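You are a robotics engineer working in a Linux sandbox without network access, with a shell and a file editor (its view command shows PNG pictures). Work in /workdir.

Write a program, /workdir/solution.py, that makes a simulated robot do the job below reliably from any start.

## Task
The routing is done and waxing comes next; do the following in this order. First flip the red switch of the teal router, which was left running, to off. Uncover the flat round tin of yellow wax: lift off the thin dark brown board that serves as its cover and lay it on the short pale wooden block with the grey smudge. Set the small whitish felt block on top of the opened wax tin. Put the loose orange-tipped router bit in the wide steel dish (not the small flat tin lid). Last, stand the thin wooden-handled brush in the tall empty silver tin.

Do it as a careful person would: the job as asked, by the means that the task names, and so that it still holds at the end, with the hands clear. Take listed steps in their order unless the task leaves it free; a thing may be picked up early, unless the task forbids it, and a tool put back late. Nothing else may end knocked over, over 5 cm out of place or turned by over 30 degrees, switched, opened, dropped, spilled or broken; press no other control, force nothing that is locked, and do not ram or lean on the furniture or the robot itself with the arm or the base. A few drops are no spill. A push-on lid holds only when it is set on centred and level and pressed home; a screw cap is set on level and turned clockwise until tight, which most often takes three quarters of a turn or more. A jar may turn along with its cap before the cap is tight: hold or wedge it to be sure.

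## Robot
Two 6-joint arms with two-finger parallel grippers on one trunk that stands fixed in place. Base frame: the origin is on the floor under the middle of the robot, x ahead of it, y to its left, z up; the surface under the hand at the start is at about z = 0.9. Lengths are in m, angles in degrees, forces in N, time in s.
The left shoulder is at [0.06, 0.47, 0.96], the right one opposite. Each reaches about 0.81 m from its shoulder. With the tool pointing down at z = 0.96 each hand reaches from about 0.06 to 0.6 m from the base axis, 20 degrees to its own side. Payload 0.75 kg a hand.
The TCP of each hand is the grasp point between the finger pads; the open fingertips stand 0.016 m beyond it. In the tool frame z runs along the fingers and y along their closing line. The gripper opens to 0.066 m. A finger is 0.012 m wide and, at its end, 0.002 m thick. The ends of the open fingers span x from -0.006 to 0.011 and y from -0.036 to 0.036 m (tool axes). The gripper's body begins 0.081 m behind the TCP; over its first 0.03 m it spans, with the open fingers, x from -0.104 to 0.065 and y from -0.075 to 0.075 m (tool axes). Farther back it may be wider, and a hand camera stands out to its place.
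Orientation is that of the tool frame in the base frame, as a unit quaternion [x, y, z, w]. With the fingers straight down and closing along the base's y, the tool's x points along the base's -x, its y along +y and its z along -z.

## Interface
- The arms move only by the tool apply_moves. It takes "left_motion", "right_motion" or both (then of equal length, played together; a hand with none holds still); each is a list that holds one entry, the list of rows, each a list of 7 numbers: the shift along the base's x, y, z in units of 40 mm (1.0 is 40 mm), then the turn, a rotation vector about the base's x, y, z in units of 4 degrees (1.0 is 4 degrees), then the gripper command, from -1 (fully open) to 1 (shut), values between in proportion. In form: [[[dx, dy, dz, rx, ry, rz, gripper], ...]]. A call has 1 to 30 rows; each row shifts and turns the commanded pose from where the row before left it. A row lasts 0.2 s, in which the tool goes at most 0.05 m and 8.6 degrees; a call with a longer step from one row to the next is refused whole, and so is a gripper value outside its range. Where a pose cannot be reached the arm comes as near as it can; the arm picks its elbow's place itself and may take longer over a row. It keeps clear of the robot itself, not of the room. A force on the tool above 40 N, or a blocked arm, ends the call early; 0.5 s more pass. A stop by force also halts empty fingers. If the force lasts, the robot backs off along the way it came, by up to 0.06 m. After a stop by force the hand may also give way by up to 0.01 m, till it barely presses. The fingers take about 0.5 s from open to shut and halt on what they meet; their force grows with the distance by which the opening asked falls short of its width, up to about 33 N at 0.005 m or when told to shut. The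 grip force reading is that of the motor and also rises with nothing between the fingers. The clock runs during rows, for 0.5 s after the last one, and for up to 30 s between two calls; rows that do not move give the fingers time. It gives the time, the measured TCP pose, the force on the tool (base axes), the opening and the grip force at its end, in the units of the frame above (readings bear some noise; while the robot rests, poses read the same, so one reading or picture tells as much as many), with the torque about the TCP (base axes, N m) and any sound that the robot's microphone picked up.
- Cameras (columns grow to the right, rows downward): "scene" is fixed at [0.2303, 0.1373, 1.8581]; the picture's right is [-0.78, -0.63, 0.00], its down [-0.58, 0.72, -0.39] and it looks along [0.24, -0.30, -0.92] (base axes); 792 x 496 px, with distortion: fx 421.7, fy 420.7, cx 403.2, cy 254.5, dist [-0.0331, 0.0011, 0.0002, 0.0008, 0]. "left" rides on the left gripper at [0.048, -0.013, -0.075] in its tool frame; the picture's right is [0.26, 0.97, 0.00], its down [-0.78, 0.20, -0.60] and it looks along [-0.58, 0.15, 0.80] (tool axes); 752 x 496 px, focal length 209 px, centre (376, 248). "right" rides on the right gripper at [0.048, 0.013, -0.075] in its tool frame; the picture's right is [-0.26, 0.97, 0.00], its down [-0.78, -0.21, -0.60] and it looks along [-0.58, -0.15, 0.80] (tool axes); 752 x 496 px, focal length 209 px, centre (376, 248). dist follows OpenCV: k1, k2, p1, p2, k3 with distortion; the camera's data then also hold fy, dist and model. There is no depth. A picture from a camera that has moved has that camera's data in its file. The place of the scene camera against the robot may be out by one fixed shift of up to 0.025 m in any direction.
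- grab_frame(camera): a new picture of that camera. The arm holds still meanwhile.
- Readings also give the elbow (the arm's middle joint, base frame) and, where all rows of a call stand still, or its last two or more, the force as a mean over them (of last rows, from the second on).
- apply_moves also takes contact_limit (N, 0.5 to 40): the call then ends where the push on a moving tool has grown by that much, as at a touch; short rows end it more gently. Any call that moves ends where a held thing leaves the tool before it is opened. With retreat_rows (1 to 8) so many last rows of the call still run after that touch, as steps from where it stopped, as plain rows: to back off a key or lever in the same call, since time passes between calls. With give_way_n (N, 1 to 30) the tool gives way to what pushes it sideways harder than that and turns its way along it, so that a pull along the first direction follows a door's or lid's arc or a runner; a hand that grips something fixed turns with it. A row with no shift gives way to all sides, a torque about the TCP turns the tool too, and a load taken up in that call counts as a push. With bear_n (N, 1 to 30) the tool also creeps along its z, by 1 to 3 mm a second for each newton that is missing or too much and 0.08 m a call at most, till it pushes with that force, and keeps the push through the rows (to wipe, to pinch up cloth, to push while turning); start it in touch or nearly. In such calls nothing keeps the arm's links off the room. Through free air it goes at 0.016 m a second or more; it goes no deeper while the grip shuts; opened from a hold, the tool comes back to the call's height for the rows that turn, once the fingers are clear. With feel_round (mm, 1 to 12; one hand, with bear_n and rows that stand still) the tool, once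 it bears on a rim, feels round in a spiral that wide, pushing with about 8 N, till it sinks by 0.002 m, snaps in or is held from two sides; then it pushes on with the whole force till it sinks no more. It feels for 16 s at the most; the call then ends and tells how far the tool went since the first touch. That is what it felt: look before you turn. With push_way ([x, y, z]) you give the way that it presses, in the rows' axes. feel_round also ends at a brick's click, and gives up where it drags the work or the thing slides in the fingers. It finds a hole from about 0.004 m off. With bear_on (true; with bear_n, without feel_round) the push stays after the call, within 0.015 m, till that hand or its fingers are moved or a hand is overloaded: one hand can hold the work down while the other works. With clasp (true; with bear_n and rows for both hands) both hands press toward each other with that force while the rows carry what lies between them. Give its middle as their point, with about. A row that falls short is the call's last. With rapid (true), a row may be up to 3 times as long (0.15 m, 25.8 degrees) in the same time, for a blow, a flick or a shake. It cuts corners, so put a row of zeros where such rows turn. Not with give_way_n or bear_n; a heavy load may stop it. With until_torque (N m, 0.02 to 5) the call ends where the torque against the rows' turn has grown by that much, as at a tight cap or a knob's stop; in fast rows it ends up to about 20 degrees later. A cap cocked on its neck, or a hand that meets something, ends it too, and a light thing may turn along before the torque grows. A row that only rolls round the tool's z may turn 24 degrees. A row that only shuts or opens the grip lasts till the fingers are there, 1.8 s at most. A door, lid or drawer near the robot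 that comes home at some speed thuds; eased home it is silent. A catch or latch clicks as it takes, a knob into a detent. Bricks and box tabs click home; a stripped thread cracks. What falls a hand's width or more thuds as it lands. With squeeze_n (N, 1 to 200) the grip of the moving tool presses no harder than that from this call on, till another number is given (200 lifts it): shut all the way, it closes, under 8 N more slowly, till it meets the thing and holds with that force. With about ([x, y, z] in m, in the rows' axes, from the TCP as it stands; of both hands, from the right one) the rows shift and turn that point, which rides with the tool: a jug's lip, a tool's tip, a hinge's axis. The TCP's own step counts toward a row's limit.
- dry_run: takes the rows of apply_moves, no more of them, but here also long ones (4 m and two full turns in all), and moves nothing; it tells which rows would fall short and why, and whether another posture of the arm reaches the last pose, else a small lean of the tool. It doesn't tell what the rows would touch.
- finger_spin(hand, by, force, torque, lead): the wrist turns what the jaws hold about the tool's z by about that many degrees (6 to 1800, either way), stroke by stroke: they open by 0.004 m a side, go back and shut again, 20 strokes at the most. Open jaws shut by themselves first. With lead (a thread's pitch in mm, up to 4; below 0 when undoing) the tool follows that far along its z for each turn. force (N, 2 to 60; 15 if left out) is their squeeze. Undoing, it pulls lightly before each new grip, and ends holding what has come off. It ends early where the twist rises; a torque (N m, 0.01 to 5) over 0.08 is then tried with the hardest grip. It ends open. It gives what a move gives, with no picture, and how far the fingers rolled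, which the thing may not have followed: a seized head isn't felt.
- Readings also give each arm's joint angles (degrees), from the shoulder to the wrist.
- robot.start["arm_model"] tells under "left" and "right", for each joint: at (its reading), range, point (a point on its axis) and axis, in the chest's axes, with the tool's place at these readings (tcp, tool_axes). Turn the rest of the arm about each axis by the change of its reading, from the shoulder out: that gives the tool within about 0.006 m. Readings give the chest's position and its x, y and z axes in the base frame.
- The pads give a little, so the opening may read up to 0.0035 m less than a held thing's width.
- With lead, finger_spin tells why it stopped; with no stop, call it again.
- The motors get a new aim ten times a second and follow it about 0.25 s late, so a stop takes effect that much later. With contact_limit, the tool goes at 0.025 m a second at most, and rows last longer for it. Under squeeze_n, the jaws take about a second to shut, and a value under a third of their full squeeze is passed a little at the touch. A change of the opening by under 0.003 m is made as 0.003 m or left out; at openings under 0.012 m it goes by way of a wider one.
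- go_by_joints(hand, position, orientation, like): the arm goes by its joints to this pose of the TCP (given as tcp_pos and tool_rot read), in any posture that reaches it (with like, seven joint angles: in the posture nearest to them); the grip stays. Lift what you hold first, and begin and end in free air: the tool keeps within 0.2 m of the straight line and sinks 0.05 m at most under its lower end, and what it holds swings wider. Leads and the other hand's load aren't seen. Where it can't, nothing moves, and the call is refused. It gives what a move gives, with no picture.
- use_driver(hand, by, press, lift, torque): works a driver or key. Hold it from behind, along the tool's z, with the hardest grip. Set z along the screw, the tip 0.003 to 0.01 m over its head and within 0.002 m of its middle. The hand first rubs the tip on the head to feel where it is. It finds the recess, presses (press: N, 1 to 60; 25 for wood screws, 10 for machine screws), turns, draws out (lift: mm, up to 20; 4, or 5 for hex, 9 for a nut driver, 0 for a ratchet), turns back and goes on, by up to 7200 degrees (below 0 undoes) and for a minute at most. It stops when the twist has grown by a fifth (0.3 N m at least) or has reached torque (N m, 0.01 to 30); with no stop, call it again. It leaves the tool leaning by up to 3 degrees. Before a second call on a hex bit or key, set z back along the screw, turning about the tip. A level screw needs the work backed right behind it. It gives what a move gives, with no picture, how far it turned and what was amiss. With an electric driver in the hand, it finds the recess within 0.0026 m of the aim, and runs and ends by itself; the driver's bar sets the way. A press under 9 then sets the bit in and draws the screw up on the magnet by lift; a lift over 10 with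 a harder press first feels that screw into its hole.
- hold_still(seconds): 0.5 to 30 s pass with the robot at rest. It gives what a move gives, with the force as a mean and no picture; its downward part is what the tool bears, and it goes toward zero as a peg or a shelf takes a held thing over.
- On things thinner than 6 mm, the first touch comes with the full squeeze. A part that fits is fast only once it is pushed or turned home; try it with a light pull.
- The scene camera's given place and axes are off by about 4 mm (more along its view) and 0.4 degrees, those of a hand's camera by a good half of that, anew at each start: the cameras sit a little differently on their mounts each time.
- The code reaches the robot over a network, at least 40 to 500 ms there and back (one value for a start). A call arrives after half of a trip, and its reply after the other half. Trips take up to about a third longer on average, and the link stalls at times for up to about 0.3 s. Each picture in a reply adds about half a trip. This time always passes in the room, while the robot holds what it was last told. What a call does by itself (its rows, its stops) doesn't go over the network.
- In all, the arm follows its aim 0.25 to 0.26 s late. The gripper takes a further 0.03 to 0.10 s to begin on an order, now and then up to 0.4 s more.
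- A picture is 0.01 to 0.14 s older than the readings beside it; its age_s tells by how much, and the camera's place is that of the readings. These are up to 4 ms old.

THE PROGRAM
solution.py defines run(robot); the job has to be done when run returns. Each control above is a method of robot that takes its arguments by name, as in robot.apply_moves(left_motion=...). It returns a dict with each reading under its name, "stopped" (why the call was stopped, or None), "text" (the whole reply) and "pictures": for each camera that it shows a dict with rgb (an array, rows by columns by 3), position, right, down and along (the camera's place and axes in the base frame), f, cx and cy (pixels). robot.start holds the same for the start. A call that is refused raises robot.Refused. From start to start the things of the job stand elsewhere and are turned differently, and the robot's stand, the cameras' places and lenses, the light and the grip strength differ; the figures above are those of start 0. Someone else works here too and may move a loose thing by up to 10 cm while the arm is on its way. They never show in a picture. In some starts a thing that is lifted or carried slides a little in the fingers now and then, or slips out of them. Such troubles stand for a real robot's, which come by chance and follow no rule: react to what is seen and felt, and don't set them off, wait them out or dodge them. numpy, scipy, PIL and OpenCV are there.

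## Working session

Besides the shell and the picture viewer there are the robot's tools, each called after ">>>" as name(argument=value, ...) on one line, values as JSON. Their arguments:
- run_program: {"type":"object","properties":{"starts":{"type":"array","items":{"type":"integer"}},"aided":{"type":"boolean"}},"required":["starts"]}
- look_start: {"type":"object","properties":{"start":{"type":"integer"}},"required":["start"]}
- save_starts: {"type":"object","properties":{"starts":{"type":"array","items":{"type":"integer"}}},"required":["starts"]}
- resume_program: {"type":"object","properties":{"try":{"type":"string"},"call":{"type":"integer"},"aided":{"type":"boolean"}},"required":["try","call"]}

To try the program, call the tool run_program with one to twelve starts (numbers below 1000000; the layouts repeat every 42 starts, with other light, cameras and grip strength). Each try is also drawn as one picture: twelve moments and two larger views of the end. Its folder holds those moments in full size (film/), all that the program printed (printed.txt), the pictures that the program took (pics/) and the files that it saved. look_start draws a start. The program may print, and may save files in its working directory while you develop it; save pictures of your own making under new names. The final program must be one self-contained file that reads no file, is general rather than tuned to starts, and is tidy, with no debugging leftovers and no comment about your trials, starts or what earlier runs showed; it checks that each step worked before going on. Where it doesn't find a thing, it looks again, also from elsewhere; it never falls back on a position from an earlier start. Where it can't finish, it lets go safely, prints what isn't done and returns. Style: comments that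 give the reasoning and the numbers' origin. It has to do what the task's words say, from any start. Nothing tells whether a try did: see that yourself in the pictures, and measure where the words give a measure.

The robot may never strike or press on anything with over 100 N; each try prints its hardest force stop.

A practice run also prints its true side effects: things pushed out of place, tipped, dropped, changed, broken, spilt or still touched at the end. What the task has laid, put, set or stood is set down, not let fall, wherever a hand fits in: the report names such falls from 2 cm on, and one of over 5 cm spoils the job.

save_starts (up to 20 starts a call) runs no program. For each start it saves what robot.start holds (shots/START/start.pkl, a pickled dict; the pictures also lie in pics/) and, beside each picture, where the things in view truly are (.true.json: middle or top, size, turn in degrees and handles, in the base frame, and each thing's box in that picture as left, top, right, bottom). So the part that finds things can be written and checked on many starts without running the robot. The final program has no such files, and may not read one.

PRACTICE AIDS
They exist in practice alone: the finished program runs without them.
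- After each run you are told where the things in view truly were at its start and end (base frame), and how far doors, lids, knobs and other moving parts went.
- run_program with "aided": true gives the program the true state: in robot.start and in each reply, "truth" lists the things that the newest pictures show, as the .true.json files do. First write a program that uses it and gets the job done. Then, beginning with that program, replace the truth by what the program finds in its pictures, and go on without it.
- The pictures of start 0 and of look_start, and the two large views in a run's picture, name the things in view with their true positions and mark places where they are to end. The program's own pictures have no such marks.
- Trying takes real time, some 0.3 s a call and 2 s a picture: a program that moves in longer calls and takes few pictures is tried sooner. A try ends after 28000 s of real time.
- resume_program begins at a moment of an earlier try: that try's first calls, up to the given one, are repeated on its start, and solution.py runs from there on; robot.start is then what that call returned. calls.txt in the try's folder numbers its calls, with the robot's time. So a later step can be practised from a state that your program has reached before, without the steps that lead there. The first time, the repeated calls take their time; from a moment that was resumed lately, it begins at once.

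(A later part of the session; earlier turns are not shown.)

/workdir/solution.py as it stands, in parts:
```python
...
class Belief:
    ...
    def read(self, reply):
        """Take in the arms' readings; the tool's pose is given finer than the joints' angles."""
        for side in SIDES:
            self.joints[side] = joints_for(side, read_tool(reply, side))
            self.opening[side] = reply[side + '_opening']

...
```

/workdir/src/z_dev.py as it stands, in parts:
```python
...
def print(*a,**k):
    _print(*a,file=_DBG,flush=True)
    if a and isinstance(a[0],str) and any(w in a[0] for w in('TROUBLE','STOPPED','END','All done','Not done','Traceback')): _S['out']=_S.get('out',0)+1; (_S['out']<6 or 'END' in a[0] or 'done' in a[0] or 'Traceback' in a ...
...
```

>>> run_program(starts=[272,273,274,275,276,277,278,279,280,281,282,283], aided=false)

```text
start 272: the program ran to its end; ended at 267 s after 132 calls; force stops 0; side effects: none; picture: runs/029_start272/film.png
truly, at the start (base frame, m): router switch middle [0.554, 0.05, 1.04], turned to 24.0 degrees (shut -24.0, open 24.0); walnut scrap middle [0.51, 0.24, 0.936], turned -90.0 degrees; maple offcut middle [0.695, 0.326, 0.91], turned 85.0 degrees; hard felt block middle [0.381, 0.201, 0.91], turned -22.0 degrees; open wax tin middle [0.51, 0.24, 0.915], turned -90.0 degrees; widest router bit middle [0.459, -0.093, 0.93], turned -87.0 degrees; steel parts dish middle [0.468, -0.222, 0.921], turned 109.0 degrees; glue brush middle [0.507, 0.104, 0.904], turned -120.0 degrees; brush tin middle [0.695, -0.179, 0.942], turned -137.0 degrees; blue-banded battery middle [0.6, 0.05, 1.099], turned -90.0 degrees; plunge router middle [0.6, 0.05, 1.005], turned -90.0 degrees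; router base middle [0.599, 0.049, 0.912], slid to -0.0 (shut 0.0, open 0.014); wax tin lid middle [0.659, -0.425, 0.904], turned -90.0 degrees
truly, at the end (base frame, m): router switch middle [0.554, 0.05, 1.03], turned to -24.0 degrees (shut -24.0, open 24.0); walnut scrap middle [0.696, 0.326, 0.926], turned -35.0 degrees; maple offcut middle [0.695, 0.326, 0.91], turned 85.0 degrees; hard felt block middle [0.513, 0.239, 0.94], turned -180.0 degrees; open wax tin middle [0.51, 0.24, 0.915], turned -90.0 degrees; widest router bit middle [0.473, -0.218, 0.923], turned 121.0 degrees; steel parts dish middle [0.468, -0.222, 0.921], turned 109.0 degrees; glue brush middle [0.674, -0.18, 0.979], turned -174.0 degrees; brush tin middle [0.695, -0.179, 0.942], turned -137.0 degrees; glue-specked bar clamp middle [0.416, 0.686, 0.917], turned -95.0 degrees; glue-specked bar clamp trigger middle [0.429, 0.642, 0.917], turned to -0.0 degrees (shut 0.0, open 20.0); glue-specked bar clamp release lever middle [0.438, 0.679, 0.917], turned to -0.0 degrees (shut 0.0, open 10.0); steel rule middle [0.51, 0.707, 0.921], turned -148.0 degrees; glue-specked bar clamp bar middle [0.55, 0.696, 0.917], slid to 0.1159 (shut 0.0, open 0.198)
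truly, parts that move: router switch turns from -24 (shut) to 24 (open) degrees: 24 at the start, -24 to 24 on the way, -24 at the end; router base slides from 0 (shut) to 14 (open) mm: -0 at the start, -0 to 2 on the way, -0 at the end; glue-specked bar clamp trigger turns from 0 (shut) to 20 (open) degrees: -0 at the start, -0 to -0 on the way, -0 at the end; glue-specked bar clamp release lever turns from 0 (shut) to 10 (open) degrees: -0 at the start, -0 to -0 on the way, -0 at the end; glue-specked bar clamp bar slides from 0 (shut) to 198 (open) mm: 115.9 at the start, 115.9 to 115.9 on the way, 115.9 at the end; router bit turns from 0 (shut) to 360 (open) degrees: 184863 at the start, 184863 to 220756 on the way, 220756 at the end
All done.

start 273: the program ran to its end; ended at 373 s after 183 calls; force stops 0; side effects: none; picture: runs/029_start273/film.png
truly, at the start (base frame, m): router switch middle [0.504, 0.1, 1.04], turned to 24.0 degrees (shut -24.0, open 24.0); walnut scrap middle [0.46, 0.29, 0.936], turned -90.0 degrees; maple offcut middle [0.707, 0.34, 0.91], turned 123.0 degrees; hard felt block middle [0.459, 0.193, 0.91], turned -88.0 degrees; open wax tin middle [0.46, 0.29, 0.915], turned -90.0 degrees; widest router bit middle [0.563, -0.026, 0.93], turned -6.0 degrees; steel parts dish middle [0.422, -0.255, 0.921], turned -124.0 degrees; glue brush middle [0.393, 0.039, 0.904], turned 111.0 degrees; brush tin middle [0.628, -0.204, 0.942], turned -140.0 degrees; glue-specked bar clamp middle [0.366, 0.736, 0.917], turned -95.0 degrees; glue-specked bar clamp trigger middle [0.379, 0.692, 0.917], turned to -0.0 degrees (shut 0.0, open 20.0); glue-specked bar clamp release lever middle [0.388, 0.729, 0.917],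 turned to -0.0 degrees (shut 0.0, open 10.0); steel rule middle [0.46, 0.757, 0.921], turned -148.0 degrees; glue-specked bar clamp bar middle [0.5, 0.746, 0.917], slid to 0.1159 (shut 0.0, open 0.198); wax tin lid middle [0.609, -0.375, 0.904], turned -90.0 degrees
truly, at the end (base frame, m): router switch middle [0.504, 0.1, 1.03], turned to -24.0 degrees (shut -24.0, open 24.0); walnut scrap middle [0.708, 0.338, 0.926], turned -42.0 degrees; maple offcut middle [0.707, 0.34, 0.91], turned 123.0 degrees; hard felt block middle [0.46, 0.289, 0.94], turned -47.0 degrees; open wax tin middle [0.46, 0.29, 0.915], turned -90.0 degrees; widest router bit middle [0.418, -0.249, 0.923], turned -118.0 degrees; steel parts dish middle [0.422, -0.255, 0.921], turned -124.0 degrees; glue brush middle [0.634, -0.185, 0.981], turned 78.0 degrees; brush tin middle [0.628, -0.204, 0.942], turned -141.0 degrees; glue-specked bar clamp trigger middle [0.379, 0.692, 0.917], turned to -0.0 degrees (shut 0.0, open 20.0); glue-specked bar clamp middle [0.366, 0.736, 0.917], turned -95.0 degrees; glue-specked bar clamp release lever middle [0.388, 0.729, 0.917], turned to -0.0 degrees (shut 0.0, open 10.0); steel rule middle [0.46, 0.757, 0.921], turned -148.0 degrees; glue-specked bar clamp bar middle [0.5, 0.746, 0.917], slid to 0.1159 (shut 0.0, open 0.198)
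truly, parts that move: router switch turns from -24 (shut) to 24 (open) degrees: 24 at the start, -24 to 24 on the way, -24 at the end; glue-specked bar clamp trigger turns from 0 (shut) to 20 (open) degrees: -0 at the start, -0 to -0 on the way, -0 at the end; glue-specked bar clamp release lever turns from 0 (shut) to 10 (open) degrees: -0 at the start, -0 to -0 on the way, -0 at the end; glue-specked bar clamp bar slides from 0 (shut) to 198 (open) mm: 115.9 at the start, 115.9 to 115.9 on the way, 115.9 at the end; router base slides from 0 (shut) to 14 (open) mm: -0 at the start, -0 to -0 on the way, -0 at the end; router bit turns from 0 (shut) to 360 (open) degrees: 168599 at the start, 168599 to 197342 on the way, 197342 at the end
Trouble: stopped in row 6 (right hand): the held thing left the tool; the commanded pose is now the measured one
Trouble: stopped in row 9 (right hand): the held thing left the tool; the commanded pose is now the measured one
All done.

start 274: the program ran to its end; ended at 289 s after 148 calls; force stops 0; side effects: none; picture: runs/029_start274/film.png
truly, at the start (base frame, m): router switch middle [0.504, -0.05, 1.04], turned to 24.0 degrees (shut -24.0, open 24.0); walnut scrap middle [0.46, 0.14, 0.936], turned -90.0 degrees; maple offcut middle [0.652, 0.165, 0.91], turned -15.0 degrees; hard felt block middle [0.5, 0.027, 0.91], turned 56.0 degrees; open wax tin middle [0.46, 0.14, 0.915], turned -90.0 degrees; widest router bit middle [0.544, -0.219, 0.93], turned -32.0 degrees; steel parts dish middle [0.438, -0.346, 0.921], turned -122.0 degrees; glue brush middle [0.384, -0.066, 0.904], turned -178.0 degrees; brush tin middle [0.609, -0.334, 0.942], turned -33.0 degrees; glue-specked bar clamp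 trigger middle [0.379, 0.542, 0.917], turned to -0.0 degrees (shut 0.0, open 20.0); glue-specked bar clamp middle [0.366, 0.586, 0.917], turned -95.0 degrees; glue-specked bar clamp release lever middle [0.388, 0.579, 0.917], turned to -0.0 degrees (shut 0.0, open 10.0); blue-banded battery middle [0.55, -0.05, 1.099], turned -90.0 degrees; steel rule middle [0.46, 0.607, 0.921], turned -148.0 degrees; glue-specked bar clamp bar middle [0.5, 0.596, 0.917], slid to 0.1159 (shut 0.0, open 0.198); plunge router middle [0.55, -0.05, 1.005], turned -90.0 degrees
truly, at the end (base frame, m): router switch middle [0.504, -0.05, 1.03], turned to -24.0 degrees (shut -24.0, open 24.0); walnut scrap middle [0.654, 0.173, 0.926], turned -15.0 degrees; maple offcut middle [0.652, 0.165, 0.91], turned -15.0 degrees; hard felt block middle [0.452, 0.138, 0.94], turned 107.0 degrees; open wax tin middle [0.453, 0.139, 0.915], turned -87.0 degrees; widest router bit middle [0.447, -0.352, 0.923], turned 89.0 degrees; steel parts dish middle [0.438, -0.346, 0.921], turned -122.0 degrees; glue brush middle [0.61, -0.332, 0.99], turned 72.0 degrees; brush tin middle [0.609, -0.334, 0.942], turned -33.0 degrees; glue-specked bar clamp middle [0.366, 0.586, 0.917], turned -95.0 degrees; glue-specked bar clamp release lever middle [0.388, 0.579, 0.917], turned to -0.0 degrees (shut 0.0, open 10.0); glue-specked bar clamp trigger middle [0.379, 0.542, 0.917], turned to -0.0 degrees (shut 0.0, open 20.0); steel rule middle [0.46, 0.607, 0.921], turned -148.0 degrees; glue-specked bar clamp bar middle [0.5, 0.596, 0.917], slid to 0.1159 (shut 0.0, open 0.198)
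truly, parts that move: router switch turns from -24 (shut) to 24 (open) degrees: 24 at the start, -24 to 24 on the way, -24 at the end; glue-specked bar clamp trigger turns from 0 (shut) to 20 (open) degrees: -0 at the start, -0 to -0 on the way, -0 at the end; glue-specked bar clamp release lever turns from 0 (shut) to 10 (open) degrees: -0 at the start, -0 to -0 on the way, -0 at the end; glue-specked bar clamp bar slides from 0 (shut) to 198 (open) mm: 115.9 at the start, 115.9 to 115.9 on the way, 115.9 at the end; router base slides from 0 (shut) to 14 (open) mm: -0 at the start, -0 to 0.3 on the way, -0 at the end; router bit turns from 0 (shut) to 360 (open) degrees: 165872 at the start, 165872 to 193151 on the way, 193151 at the end
All done.

start 275: the program ran to its end; ended at 324 s after 158 calls; force stops 0; side effects: none; picture: runs/029_start275/film.png
truly, at the start (base frame, m): router switch middle [0.504, 0.0, 1.04], turned to 24.0 degrees (shut -24.0, open 24.0); walnut scrap middle [0.46, 0.19, 0.936], turned -90.0 degrees; maple offcut middle [0.658, 0.218, 0.91], turned -21.0 degrees; hard felt block middle [0.357, 0.151, 0.91], turned -127.0 degrees; open wax tin middle [0.46, 0.19, 0.915], turned -90.0 degrees; widest router bit middle [0.351, -0.105, 0.93], turned 168.0 degrees; steel parts dish middle [0.461, -0.392, 0.921], turned 175.0 degrees; glue brush middle [0.426, -0.032, 0.904], turned -28.0 degrees; brush tin middle [0.692, -0.182, 0.942], turned 143.0 degrees; blue-banded battery middle [0.55, 0.0, 1.099], turned -90.0 degrees; plunge router middle [0.55, 0.0, 1.005], turned -90.0 degrees; router base middle [0.549, -0.001, 0.912], slid to -0.0 (shut 0.0, open 0.014)
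truly, at the end (base frame, m): router switch middle [0.504, 0.001, 1.03], turned to -24.0 degrees (shut -24.0, open 24.0); walnut scrap middle [0.656, 0.22, 0.926], turned -6.0 degrees; maple offcut middle [0.658, 0.218, 0.91], turned -21.0 degrees; hard felt block middle [0.458, 0.196, 0.94], turned 174.0 degrees; open wax tin middle [0.46, 0.198, 0.915], turned -90.0 degrees; widest router bit middle [0.458, -0.386, 0.923], turned 31.0 degrees; steel parts dish middle [0.461, -0.392, 0.921], turned 175.0 degrees; glue brush middle [0.692, -0.182, 0.99], turned -126.0 degrees; brush tin middle [0.692, -0.182, 0.942], turned 143.0 degrees
truly, parts that move: router switch turns from -24 (shut) to 24 (open) degrees: 24 at the start, -24 to 24 on the way, -24 at the end; router base slides from 0 (shut) to 14 (open) mm: -0 at the start, -0 to 0.9 on the way, -0 at the end; glue-specked bar clamp trigger turns from 0 (shut) to 20 (open) degrees: -0 at the start, -0 to -0 on the way, -0 at the end; glue-specked bar clamp release lever turns from 0 (shut) to 10 (open) degrees: -0 at the start, -0 to -0 on the way, -0 at the end; glue-specked bar clamp bar slides from 0 (shut) to 198 (open) mm: 115.9 at the start, 115.9 to 115.9 on the way, 115.9 at the end; router bit turns from 0 (shut) to 360 (open) degrees: 168699 at the start, 168699 to 203794 on the way, 203794 at the end; third cabinet top drawer slides from 0 (shut) to 380 (open) mm: -0 at the start, -0 to -0 on the way, -0 at the end
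All done.

start 276: the program ran to its end; ended at 264 s after 133 calls; force stops 0; side effects: none; picture: runs/029_start276/film.png
truly, at the start (base frame, m): router switch middle [0.454, 0.0, 1.04], turned to 24.0 degrees (shut -24.0, open 24.0); walnut scrap middle [0.41, 0.19, 0.936], turned -90.0 degrees; maple offcut middle [0.536, 0.308, 0.91], turned 4.0 degrees; hard felt block middle [0.318, 0.15, 0.91], turned -129.0 degrees; open wax tin middle [0.41, 0.19, 0.915], turned -90.0 degrees; widest router bit middle [0.298, -0.207, 0.93], turned -8.0 degrees; steel parts dish middle [0.333, -0.356, 0.921], turned -155.0 degrees; glue brush middle [0.358, -0.05, 0.904], turned -150.0 degrees; brush tin middle [0.606, -0.129, 0.942], turned 16.0 degrees; blue-banded battery middle [0.5, 0.0, 1.099], turned -90.0 degrees; plunge router middle [0.5, 0.0, 1.005], turned -90.0 degrees; router base middle [0.499, -0.001, 0.912], slid to -0.0 (shut 0.0, open 0.014)
truly, at the end (base frame, m): router switch middle [0.454, 0.0, 1.03], turned to -24.0 degrees (shut -24.0, open 24.0); walnut scrap middle [0.537, 0.308, 0.926], turned -177.0 degrees; maple offcut middle [0.536, 0.308, 0.91], turned 4.0 degrees; hard felt block middle [0.408, 0.189, 0.94], turned 168.0 degrees; open wax tin middle [0.41, 0.19, 0.915], turned -90.0 degrees; widest router bit middle [0.34, -0.349, 0.923], turned -46.0 degrees; steel parts dish middle [0.333, -0.356, 0.921], turned -155.0 degrees; glue brush middle [0.604, -0.128, 0.99], turned -122.0 degrees; brush tin middle [0.606, -0.129, 0.942], turned 16.0 degrees; glue-specked bar clamp middle [0.316, 0.636, 0.917], turned -95.0 degrees; glue-specked bar clamp trigger middle [0.329, 0.592, 0.917], turned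 to -0.0 degrees (shut 0.0, open 20.0); glue-specked bar clamp release lever middle [0.338, 0.629, 0.917], turned to -0.0 degrees (shut 0.0, open 10.0); steel rule middle [0.41, 0.657, 0.921], turned -148.0 degrees; glue-specked bar clamp bar middle [0.45, 0.646, 0.917], slid to 0.1159 (shut 0.0, open 0.198)
truly, parts that move: router switch turns from -24 (shut) to 24 (open) degrees: 24 at the start, -24 to 24 on the way, -24 at the end; router base slides from 0 (shut) to 14 (open) mm: -0 at the start, -0 to 0.3 on the way, -0 at the end; glue-specked bar clamp trigger turns from 0 (shut) to 20 (open) degrees: -0 at the start, -0 to -0 on the way, -0 at the end; glue-specked bar clamp release lever turns from 0 (shut) to 10 (open) degrees: -0 at the start, -0 to -0 on the way, -0 at the end; glue-specked bar clamp bar slides from 0 (shut) to 198 (open) mm: 115.9 at the start, 115.9 to 115.9 on the way, 115.9 at the end; router bit turns from 0 (shut) to 360 (open) degrees: 170329 at the start, 170329 to 204925 on the way, 204925 at the end
All done.

start 277: the program ran to its end; ended at 285 s after 132 calls; force stops 0; side effects: none; picture: runs/029_start277/film.png
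truly, at the start (base frame, m): router switch middle [0.504, 0.1, 1.04], turned to 24.0 degrees (shut -24.0, open 24.0); walnut scrap middle [0.46, 0.29, 0.936], turned -90.0 degrees; maple offcut middle [0.634, 0.299, 0.91], turned 64.0 degrees; hard felt block middle [0.471, 0.065, 0.91], turned -179.0 degrees; open wax tin middle [0.46, 0.29, 0.915], turned -90.0 degrees; widest router bit middle [0.51, -0.146, 0.93], turned 92.0 degrees; steel parts dish middle [0.38, -0.237, 0.921], turned 116.0 degrees; glue brush middle [0.349, 0.028, 0.904], turned -64.0 degrees; brush tin middle [0.583, -0.061, 0.942], turned -114.0 degrees; blue-banded battery middle [0.55, 0.1, 1.099], turned -90.0 degrees; plunge router middle [0.55, 0.1, 1.005], turned -90.0 degrees; router base middle [0.549, 0.099, 0.912], slid to -0.0 (shut 0.0, open 0.014); wax tin lid middle [0.609, -0.375, 0.904], turned -90.0 degrees
truly, at the end (base frame, m): router switch middle [0.504, 0.1, 1.03], turned to -24.0 degrees (shut -24.0, open 24.0); walnut scrap middle [0.634, 0.301, 0.926], turned 18.0 degrees; maple offcut middle [0.634, 0.299, 0.91], turned 64.0 degrees; hard felt block middle [0.462, 0.289, 0.94], turned 133.0 degrees; open wax tin middle [0.461, 0.291, 0.915], turned -90.0 degrees; widest router bit middle [0.385, -0.222, 0.923], turned -76.0 degrees; steel parts dish middle [0.38, -0.237, 0.921], turned 116.0 degrees; glue brush middle [0.585, -0.06, 0.99], turned -170.0 degrees; brush tin middle [0.583, -0.061, 0.942], turned -114.0 degrees; glue-specked bar clamp bar middle [0.5, 0.746, 0.917], slid to 0.1159 (shut 0.0, open 0.198)
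truly, parts that move: router switch turns from -24 (shut) to 24 (open) degrees: 24 at the start, -24 to 24 on the way, -24 at the end; router base slides from 0 (shut) to 14 (open) mm: -0 at the start, -0 to 0.4 on the way, -0 at the end; glue-specked bar clamp trigger turns from 0 (shut) to 20 (open) degrees: -0 at the start, -0 to -0 on the way, -0 at the end; glue-specked bar clamp release lever turns from 0 (shut) to 10 (open) degrees: -0 at the start, -0 to -0 on the way, -0 at the end; glue-specked bar clamp bar slides from 0 (shut) to 198 (open) mm: 115.9 at the start, 115.9 to 115.9 on the way, 115.9 at the end; router bit turns from 0 (shut) to 360 (open) degrees: 160052 at the start, 160052 to 186432 on the way, 186432 at the end; third cabinet top drawer slides from 0 (shut) to 380 (open) mm: -0 at the start, -0 to -0 on the way, -0 at the end
All done.

start 278: the program ran to its end; ended at 403 s after 190 calls; force stops 0; side effects: none; picture: runs/029_start278/film.png
truly, at the start (base frame, m): router switch middle [0.504, -0.05, 1.04], turned to 24.0 degrees (shut -24.0, open 24.0); walnut scrap middle [0.46, 0.14, 0.936], turned -90.0 degrees; maple offcut middle [0.718, 0.253, 0.91], turned 161.0 degrees; hard felt block middle [0.478, -0.046, 0.91], turned 102.0 degrees; open wax tin middle [0.46, 0.14, 0.915], turned -90.0 degrees; widest router bit middle [0.432, -0.194, 0.93], turned -9.0 degrees; steel parts dish middle [0.374, -0.332, 0.921], turned -54.0 degrees; glue brush middle [0.493, -0.141, 0.904], turned -173.0 degrees; brush tin middle [0.626, -0.377, 0.942], turned -103.0 degrees; glue-specked bar clamp trigger middle [0.379, 0.542, 0.917], turned to -0.0 degrees (shut 0.0, open 20.0); glue-specked bar clamp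 middle [0.366, 0.586, 0.917], turned -95.0 degrees; glue-specked bar clamp release lever middle [0.388, 0.579, 0.917], turned to -0.0 degrees (shut 0.0, open 10.0); blue-banded battery middle [0.55, -0.05, 1.099], turned -90.0 degrees; steel rule middle [0.46, 0.607, 0.921], turned -148.0 degrees; glue-specked bar clamp bar middle [0.5, 0.596, 0.917], slid to 0.1159 (shut 0.0, open 0.198); plunge router middle [0.55, -0.05, 1.005], turned -90.0 degrees
truly, at the end (base frame, m): router switch middle [0.504, -0.05, 1.03], turned to -24.0 degrees (shut -24.0, open 24.0); walnut scrap middle [0.719, 0.255, 0.926], turned -5.0 degrees; maple offcut middle [0.717, 0.254, 0.91], turned 161.0 degrees; hard felt block middle [0.459, 0.136, 0.94], turned 169.0 degrees; open wax tin middle [0.459, 0.138, 0.915], turned -89.0 degrees; widest router bit middle [0.382, -0.331, 0.923], turned -89.0 degrees; steel parts dish middle [0.374, -0.332, 0.921], turned -54.0 degrees; glue brush middle [0.629, -0.377, 0.99], turned -114.0 degrees; brush tin middle [0.626, -0.377, 0.942], turned -103.0 degrees; glue-specked bar clamp middle [0.366, 0.586, 0.917], turned -95.0 degrees; glue-specked bar clamp release lever middle [0.388, 0.579, 0.917], turned to -0.0 degrees (shut 0.0, open 10.0); glue-specked bar clamp trigger middle [0.379, 0.542, 0.917], turned to -0.0 degrees (shut 0.0, open 20.0); steel rule middle [0.46, 0.607, 0.921], turned -148.0 degrees; glue-specked bar clamp bar middle [0.5, 0.596, 0.917], slid to 0.1159 (shut 0.0, open 0.198)
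truly, parts that move: router switch turns from -24 (shut) to 24 (open) degrees: 24 at the start, -24 to 24 on the way, -24 at the end; glue-specked bar clamp trigger turns from 0 (shut) to 20 (open) degrees: -0 at the start, -0 to -0 on the way, -0 at the end; glue-specked bar clamp release lever turns from 0 (shut) to 10 (open) degrees: -0 at the start, -0 to -0 on the way, -0 at the end; glue-specked bar clamp bar slides from 0 (shut) to 198 (open) mm: 115.9 at the start, 115.9 to 115.9 on the way, 115.9 at the end; router base slides from 0 (shut) to 14 (open) mm: -0 at the start, -0 to 0.2 on the way, -0 at the end; router bit turns from 0 (shut) to 360 (open) degrees: 158123 at the start, 158123 to 188628 on the way, 188628 at the end
All done.

start 279: the program ran to its end; ended at 267 s after 128 calls; force stops 0; side effects: none; picture: runs/029_start279/film.png
truly, at the start (base frame, m): router switch middle [0.504, 0.0, 1.04], turned to 24.0 degrees (shut -24.0, open 24.0); walnut scrap middle [0.46, 0.19, 0.936], turned -90.0 degrees; maple offcut middle [0.684, 0.258, 0.91], turned 7.0 degrees; hard felt block middle [0.492, 0.082, 0.91], turned -67.0 degrees; open wax tin middle [0.46, 0.19, 0.915], turned -90.0 degrees; widest router bit middle [0.525, -0.142, 0.93], turned -2.0 degrees; steel parts dish middle [0.461, -0.272, 0.921], turned -141.0 degrees; glue brush middle [0.316, -0.012, 0.904], turned -97.0 degrees; brush tin middle [0.66, -0.274, 0.942], turned -78.0 degrees; blue-banded battery middle [0.55, 0.0, 1.099], turned -90.0 degrees; plunge router middle [0.55, 0.0, 1.005], turned -90.0 degrees; router base middle [0.549, -0.001, 0.912], slid to -0.0 (shut 0.0, open 0.014)
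truly, at the end (base frame, m): router switch middle [0.504, 0.0, 1.03], turned to -24.0 degrees (shut -24.0, open 24.0); walnut scrap middle [0.684, 0.259, 0.926], turned 6.0 degrees; maple offcut middle [0.684, 0.258, 0.91], turned 7.0 degrees; hard felt block middle [0.459, 0.189, 0.94], turned -31.0 degrees; open wax tin middle [0.46, 0.19, 0.915], turned -90.0 degrees; widest router bit middle [0.455, -0.254, 0.923], turned -55.0 degrees; steel parts dish middle [0.461, -0.272, 0.921], turned -141.0 degrees; glue brush middle [0.651, -0.293, 0.979], turned -123.0 degrees; brush tin middle [0.66, -0.274, 0.942], turned -78.0 degrees; steel rule middle [0.46, 0.657, 0.921], turned -148.0 degrees; glue-specked bar clamp bar middle [0.5, 0.646, 0.917], slid to 0.1159 (shut 0.0, open 0.198)
truly, parts that move: router switch turns from -24 (shut) to 24 (open) degrees: 24 at the start, -24 to 24 on the way, -24 at the end; router base slides from 0 (shut) to 14 (open) mm: -0 at the start, -0 to -0 on the way, -0 at the end; glue-specked bar clamp trigger turns from 0 (shut) to 20 (open) degrees: -0 at the start, -0 to -0 on the way, -0 at the end; glue-specked bar clamp release lever turns from 0 (shut) to 10 (open) degrees: -0 at the start, -0 to -0 on the way, -0 at the end; glue-specked bar clamp bar slides from 0 (shut) to 198 (open) mm: 115.9 at the start, 115.9 to 115.9 on the way, 115.9 at the end; router bit turns from 0 (shut) to 360 (open) degrees: 169398 at the start, 169398 to 201532 on the way, 201532 at the end
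All done.

start 280: the program ran to its end; ended at 287 s after 135 calls; force stops 0; side effects: none; picture: runs/029_start280/film.png
truly, at the start (base frame, m): router switch middle [0.504, 0.0, 1.04], turned to 24.0 degrees (shut -24.0, open 24.0); walnut scrap middle [0.46, 0.19, 0.936], turned -90.0 degrees; maple offcut middle [0.721, 0.289, 0.91], turned 30.0 degrees; hard felt block middle [0.465, 0.001, 0.91], turned 26.0 degrees; open wax tin middle [0.46, 0.19, 0.915], turned -90.0 degrees; widest router bit middle [0.533, -0.154, 0.93], turned -91.0 degrees; steel parts dish middle [0.401, -0.368, 0.921], turned 23.0 degrees; glue brush middle [0.359, -0.169, 0.904], turned 132.0 degrees; brush tin middle [0.631, -0.174, 0.942], turned 86.0 degrees; glue-specked bar clamp trigger middle [0.379, 0.592, 0.917], turned to -0.0 degrees (shut 0.0, open 20.0); glue-specked bar clamp middle [0.366, 0.636, 0.917], turned -95.0 degrees; glue-specked bar clamp release lever middle [0.388, 0.629, 0.917], turned to -0.0 degrees (shut 0.0, open 10.0); blue-banded battery middle [0.55, 0.0, 1.099], turned -90.0 degrees; plunge router middle [0.55, 0.0, 1.005], turned -90.0 degrees; steel rule middle [0.46, 0.657, 0.921], turned -148.0 degrees; glue-specked bar clamp bar middle [0.5, 0.646, 0.917], slid to 0.1159 (shut 0.0, open 0.198)
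truly, at the end (base frame, m): router switch middle [0.504, 0.0, 1.03], turned to -24.0 degrees (shut -24.0, open 24.0); walnut scrap middle [0.699, 0.271, 0.926], turned 1.0 degrees; maple offcut middle [0.72, 0.285, 0.91], turned 32.0 degrees; hard felt block middle [0.462, 0.185, 0.94], turned -9.0 degrees; open wax tin middle [0.461, 0.192, 0.915], turned -90.0 degrees; widest router bit middle [0.405, -0.366, 0.923], turned -75.0 degrees; steel parts dish middle [0.401, -0.368, 0.921], turned 23.0 degrees; glue brush middle [0.631, -0.173, 0.99], turned -106.0 degrees; brush tin middle [0.631, -0.174, 0.942], turned 86.0 degrees; glue-specked bar clamp middle [0.366, 0.636, 0.917], turned -95.0 degrees; glue-specked bar clamp trigger middle [0.379, 0.592, 0.917], turned to -0.0 degrees (shut 0.0, open 20.0); glue-specked bar clamp release lever middle [0.388, 0.629, 0.917], turned to -0.0 degrees (shut 0.0, open 10.0); steel rule middle [0.46, 0.657, 0.921], turned -148.0 degrees; glue-specked bar clamp bar middle [0.5, 0.646, 0.917], slid to 0.1159 (shut 0.0, open 0.198)
truly, parts that move: router switch turns from -24 (shut) to 24 (open) degrees: 24 at the start, -24 to 24 on the way, -24 at the end; glue-specked bar clamp trigger turns from 0 (shut) to 20 (open) degrees: -0 at the start, -0 to -0 on the way, -0 at the end; glue-specked bar clamp release lever turns from 0 (shut) to 10 (open) degrees: -0 at the start, -0 to -0 on the way, -0 at the end; glue-specked bar clamp bar slides from 0 (shut) to 198 (open) mm: 115.9 at the start, 115.9 to 115.9 on the way, 115.9 at the end; router base slides from 0 (shut) to 14 (open) mm: -0 at the start, -0 to -0 on the way, -0 at the end; router bit turns from 0 (shut) to 360 (open) degrees: 167136 at the start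, 167136 to 201466 on the way, 201466 at the end
All done.

start 281: the program ran to its end; ended at 284 s after 144 calls; force stops 0; side effects: none; picture: runs/029_start281/film.png
truly, at the start (base frame, m): router switch middle [0.454, 0.05, 1.04], turned to 24.0 degrees (shut -24.0, open 24.0); walnut scrap middle [0.41, 0.24, 0.936], turned -90.0 degrees; maple offcut middle [0.648, 0.322, 0.91], turned -171.0 degrees; hard felt block middle [0.416, 0.067, 0.91], turned -57.0 degrees; open wax tin middle [0.41, 0.24, 0.915], turned -90.0 degrees; widest router bit middle [0.487, -0.08, 0.93], turned -34.0 degrees; steel parts dish middle [0.367, -0.253, 0.921], turned -49.0 degrees; glue brush middle [0.258, -0.027, 0.904], turned 91.0 degrees; brush tin middle [0.601, -0.188, 0.942], turned 61.0 degrees; blue-banded battery middle [0.5, 0.05, 1.099], turned -90.0 degrees; plunge router middle [0.5, 0.05, 1.005], turned -90.0 degrees; router base middle [0.499, 0.049, 0.912], slid to -0.0 (shut 0.0, open 0.014)
truly, at the end (base frame, m): router switch middle [0.454, 0.05, 1.03], turned to -24.0 degrees (shut -24.0, open 24.0); walnut scrap middle [0.646, 0.322, 0.926], turned 10.0 degrees; maple offcut middle [0.648, 0.322, 0.91], turned -171.0 degrees; hard felt block middle [0.411, 0.238, 0.94], turned -45.0 degrees; open wax tin middle [0.411, 0.239, 0.915], turned -90.0 degrees; widest router bit middle [0.369, -0.26, 0.923], turned 0.0 degrees; steel parts dish middle [0.367, -0.253, 0.921], turned -49.0 degrees; glue brush middle [0.607, -0.168, 0.978], turned 73.0 degrees; brush tin middle [0.601, -0.188, 0.942], turned 61.0 degrees; glue-specked bar clamp trigger middle [0.329, 0.642, 0.917], turned to -0.0 degrees (shut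 0.0, open 20.0); glue-specked bar clamp middle [0.316, 0.686, 0.917], turned -95.0 degrees; glue-specked bar clamp release lever middle [0.338, 0.679, 0.917], turned to -0.0 degrees (shut 0.0, open 10.0); steel rule middle [0.41, 0.707, 0.921], turned -148.0 degrees; glue-specked bar clamp bar middle [0.45, 0.696, 0.917], slid to 0.1159 (shut 0.0, open 0.198)
truly, parts that move: router switch turns from -24 (shut) to 24 (open) degrees: 24 at the start, -24 to 24 on the way, -24 at the end; router base slides from 0 (shut) to 14 (open) mm: -0 at the start, -0 to 0.2 on the way, -0 at the end; glue-specked bar clamp trigger turns from 0 (shut) to 20 (open) degrees: -0 at the start, -0 to -0 on the way, -0 at the end; glue-specked bar clamp release lever turns from 0 (shut) to 10 (open) degrees: -0 at the start, -0 to -0 on the way, -0 at the end; glue-specked bar clamp bar slides from 0 (shut) to 198 (open) mm: 115.9 at the start, 115.9 to 115.9 on the way, 115.9 at the end; router bit turns from 0 (shut) to 360 (open) degrees: 166171 at the start, 166171 to 196610 on the way, 196610 at the end
Trouble: stopped in row 5 (left hand): the held thing left the tool; the commanded pose is now the measured one
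All done.

start 282: the program ran to its end; ended at 498 s after 206 calls; force stops 0; side effects: none; picture: runs/029_start282/film.png
truly, at the start (base frame, m): router switch middle [0.554, 0.05, 1.04], turned to 24.0 degrees (shut -24.0, open 24.0); walnut scrap middle [0.51, 0.24, 0.936], turned -90.0 degrees; maple offcut middle [0.719, 0.284, 0.91], turned 172.0 degrees; hard felt block middle [0.565, 0.141, 0.91], turned 77.0 degrees; open wax tin middle [0.51, 0.24, 0.915], turned -90.0 degrees; widest router bit middle [0.554, -0.075, 0.93], turned 94.0 degrees; steel parts dish middle [0.476, -0.289, 0.921], turned 0.0 degrees; glue brush middle [0.439, 0.042, 0.904], turned 5.0 degrees; brush tin middle [0.694, -0.147, 0.942], turned 81.0 degrees; blue-banded battery middle [0.6, 0.05, 1.099], turned -90.0 degrees; plunge router middle [0.6, 0.05, 1.005], turned -90.0 degrees; router base middle [0.599, 0.049, 0.912], slid to -0.0 (shut 0.0, open 0.014)
truly, at the end (base frame, m): router switch middle [0.554, 0.05, 1.03], turned to -24.0 degrees (shut -24.0, open 24.0); walnut scrap middle [0.719, 0.285, 0.926], turned 6.0 degrees; maple offcut middle [0.719, 0.284, 0.91], turned 172.0 degrees; hard felt block middle [0.509, 0.24, 0.94], turned -61.0 degrees; open wax tin middle [0.51, 0.24, 0.915], turned -90.0 degrees; widest router bit middle [0.48, -0.292, 0.923], turned -90.0 degrees; steel parts dish middle [0.476, -0.289, 0.921], turned 0.0 degrees; glue brush middle [0.674, -0.149, 0.979], turned -172.0 degrees; brush tin middle [0.694, -0.146, 0.942], turned 81.0 degrees
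truly, parts that move: router switch turns from -24 (shut) to 24 (open) degrees: 24 at the start, -24 to 24 on the way, -24 at the end; router base slides from 0 (shut) to 14 (open) mm: -0 at the start, -0 to 0.9 on the way, -0 at the end; glue-specked bar clamp trigger turns from 0 (shut) to 20 (open) degrees: -0 at the start, -0 to -0 on the way, -0 at the end; glue-specked bar clamp release lever turns from 0 (shut) to 10 (open) degrees: -0 at the start, -0 to -0 on the way, -0 at the end; glue-specked bar clamp bar slides from 0 (shut) to 198 (open) mm: 115.9 at the start, 115.9 to 115.9 on the way, 115.9 at the end; router bit turns from 0 (shut) to 360 (open) degrees: 181903 at the start, 181903 to 212641 on the way, 212641 at the end
Trouble: stopped in row 5 (left hand): the held thing left the tool; the commanded pose is now the measured one
Trouble: stopped in row 1 (left hand): the held thing left the tool; the commanded pose is now the measured one
All done.

start 283: the program ran to its end; ended at 243 s after 130 calls; force stops 0; side effects: none; picture: runs/029_start283/film.png
truly, at the start (base frame, m): router switch middle [0.504, 0.0, 1.04], turned to 24.0 degrees (shut -24.0, open 24.0); walnut scrap middle [0.46, 0.19, 0.936], turned -90.0 degrees; maple offcut middle [0.633, 0.281, 0.91], turned 129.0 degrees; hard felt block middle [0.474, 0.047, 0.91], turned -35.0 degrees; open wax tin middle [0.46, 0.19, 0.915], turned -90.0 degrees; widest router bit middle [0.559, -0.143, 0.93], turned 6.0 degrees; steel parts dish middle [0.438, -0.291, 0.921], turned 143.0 degrees; glue brush middle [0.352, 0.063, 0.904], turned -114.0 degrees; brush tin middle [0.654, -0.169, 0.942], turned 59.0 degrees; blue-banded battery middle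 [0.55, 0.0, 1.099], turned -90.0 degrees; plunge router middle [0.55, 0.0, 1.005], turned -90.0 degrees; router base middle [0.549, -0.001, 0.912], slid to -0.0 (shut 0.0, open 0.014)
truly, at the end (base frame, m): router switch middle [0.504, -0.001, 1.03], turned to -24.0 degrees (shut -24.0, open 24.0); walnut scrap middle [0.634, 0.28, 0.926], turned -51.0 degrees; maple offcut middle [0.633, 0.281, 0.91], turned 129.0 degrees; hard felt block middle [0.459, 0.192, 0.94], turned -31.0 degrees; open wax tin middle [0.46, 0.19, 0.915], turned -90.0 degrees; widest router bit middle [0.443, -0.285, 0.923], turned 133.0 degrees; steel parts dish middle [0.438, -0.291, 0.921], turned 143.0 degrees; glue brush middle [0.654, -0.171, 0.99], turned 174.0 degrees; brush tin middle [0.654, -0.169, 0.942], turned 59.0 degrees; glue-specked bar clamp middle [0.366, 0.636, 0.917], turned -95.0 degrees; glue-specked bar clamp trigger middle [0.379, 0.592, 0.917], turned to -0.0 degrees (shut 0.0, open 20.0); glue-specked bar clamp release lever middle [0.388, 0.629, 0.917], turned to -0.0 degrees (shut 0.0, open 10.0); steel rule middle [0.46, 0.657, 0.921], turned -148.0 degrees; glue-specked bar clamp bar middle [0.5, 0.646, 0.917], slid to 0.1159 (shut 0.0, open 0.198)
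truly, parts that move: router switch turns from -24 (shut) to 24 (open) degrees: 24 at the start, -24 to 24 on the way, -24 at the end; router base slides from 0 (shut) to 14 (open) mm: -0 at the start, -0 to 0.1 on the way, -0 at the end; glue-specked bar clamp trigger turns from 0 (shut) to 20 (open) degrees: -0 at the start, -0 to -0 on the way, -0 at the end; glue-specked bar clamp release lever turns from 0 (shut) to 10 (open) degrees: -0 at the start, -0 to -0 on the way, -0 at the end; glue-specked bar clamp bar slides from 0 (shut) to 198 (open) mm: 115.9 at the start, 115.9 to 115.9 on the way, 115.9 at the end; router bit turns from 0 (shut) to 360 (open) degrees: 168100 at the start, 168100 to 196211 on the way, 196211 at the end
All done.
```

```bash
cd /workdir && cmp solution.py final_v3.py && echo same && wc -l solution.py && python3 -c "import ast;ast.parse(open('solution.py').read());print('parses')" && ls runs | tail -14 && for d in runs/029_*; do echo "== $d"; ls $d | tr '\n' ' '; echo; tail -n 4 $d/printed.txt; done
```

```text
same
1844 solution.py
parses
028_start270
028_start271
029_start272
029_start273
029_start274
029_start275
029_start276
029_start277
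029_start278
029_start279
029_start280
029_start281
029_start282
029_start283
== runs/029_start272
calls.txt film film.png pics printed.txt solution.py 
All done.
== runs/029_start273
calls.txt film film.png pics printed.txt solution.py 
Trouble: stopped in row 6 (right hand): the held thing left the tool; the commanded pose is now the measured one
Trouble: stopped in row 9 (right hand): the held thing left the tool; the commanded pose is now the measured one
All done.
== runs/029_start274
calls.txt film film.png pics printed.txt solution.py 
All done.
== runs/029_start275
calls.txt film film.png pics printed.txt solution.py 
All done.
== runs/029_start276
calls.txt film film.png pics printed.txt solution.py 
All done.
== runs/029_start277
calls.txt film film.png pics printed.txt solution.py 
All done.
== runs/029_start278
calls.txt film film.png pics printed.txt solution.py 
All done.
== runs/029_start279
calls.txt film film.png pics printed.txt solution.py 
All done.
== runs/029_start280
calls.txt film film.png pics printed.txt solution.py 
All done.
== runs/029_start281
calls.txt film film.png pics printed.txt solution.py 
Trouble: stopped in row 5 (left hand): the held thing left the tool; the commanded pose is now the measured one
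All done.
== runs/029_start282
calls.txt film film.png pics printed.txt solution.py 
Trouble: stopped in row 5 (left hand): the held thing left the tool; the commanded pose is now the measured one
Trouble: stopped in row 1 (left hand): the held thing left the tool; the commanded pose is now the measured one
All done.
== runs/029_start283
calls.txt film film.png pics printed.txt solution.py 
All done.
```

View /workdir/runs/029_start280/film.png

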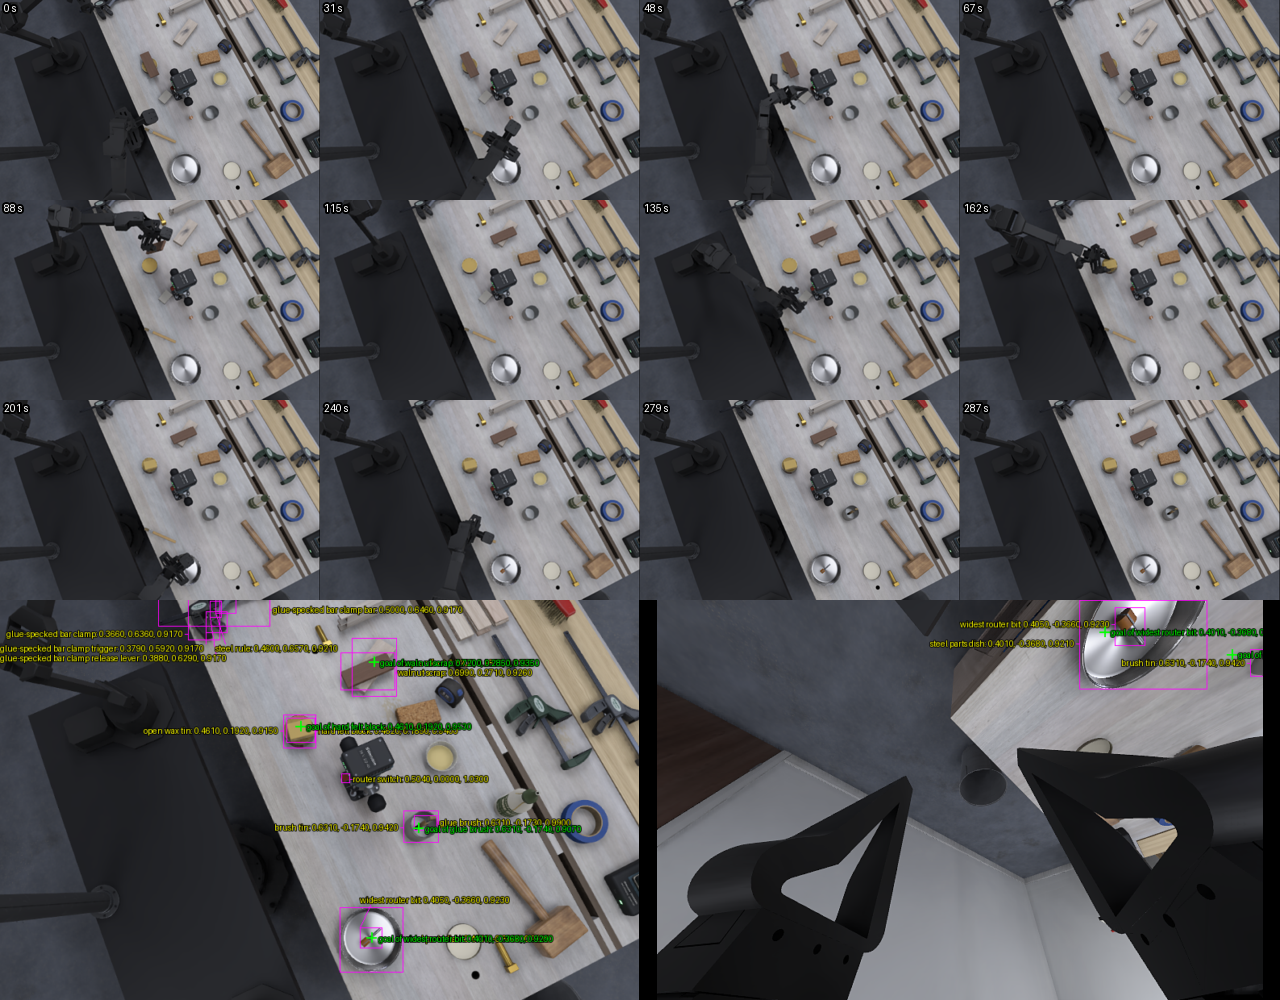

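View /workdir/runs/029_start282/film.png

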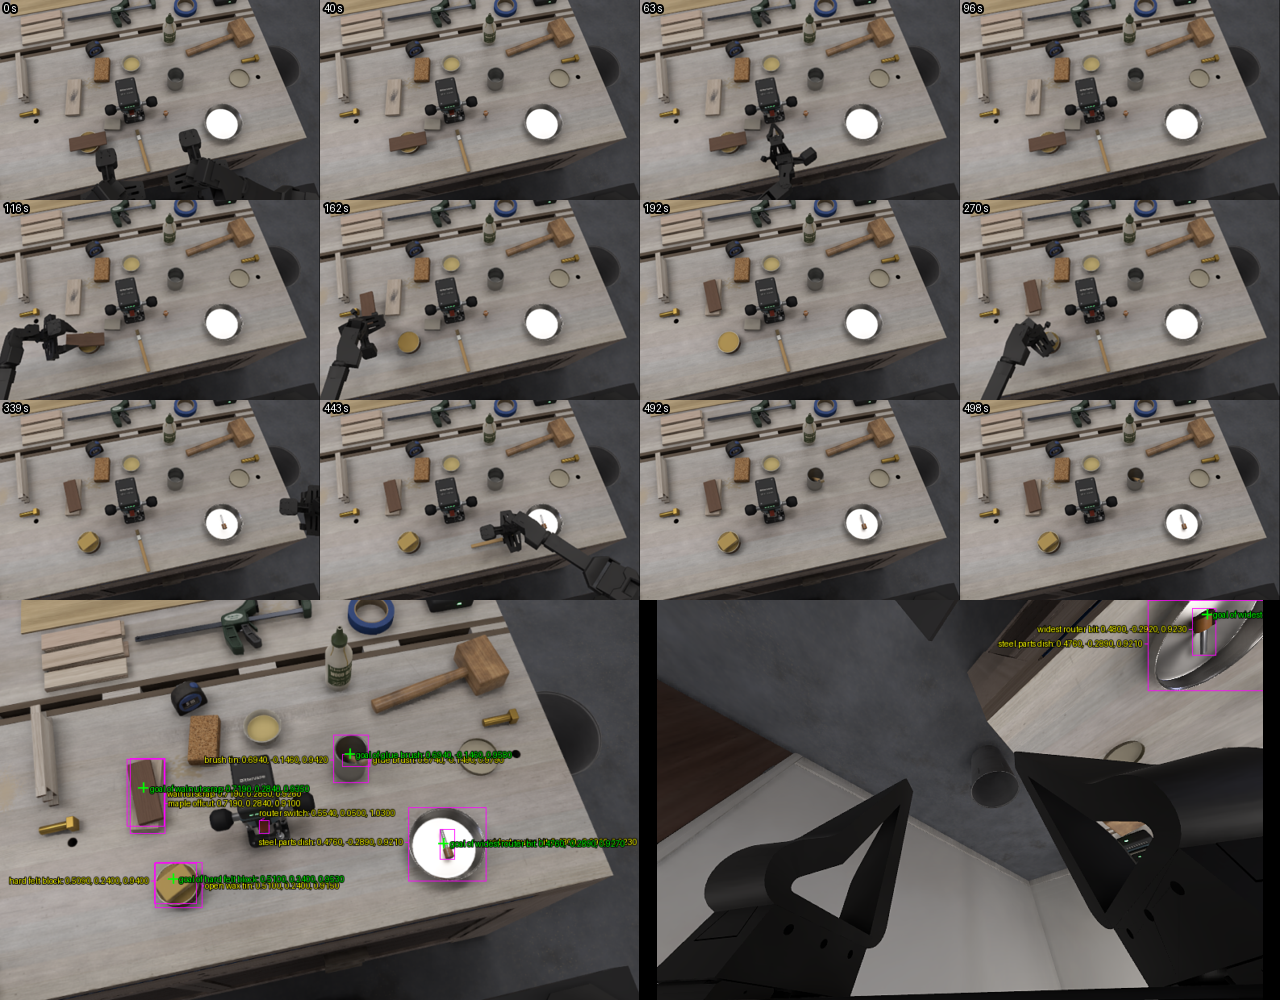

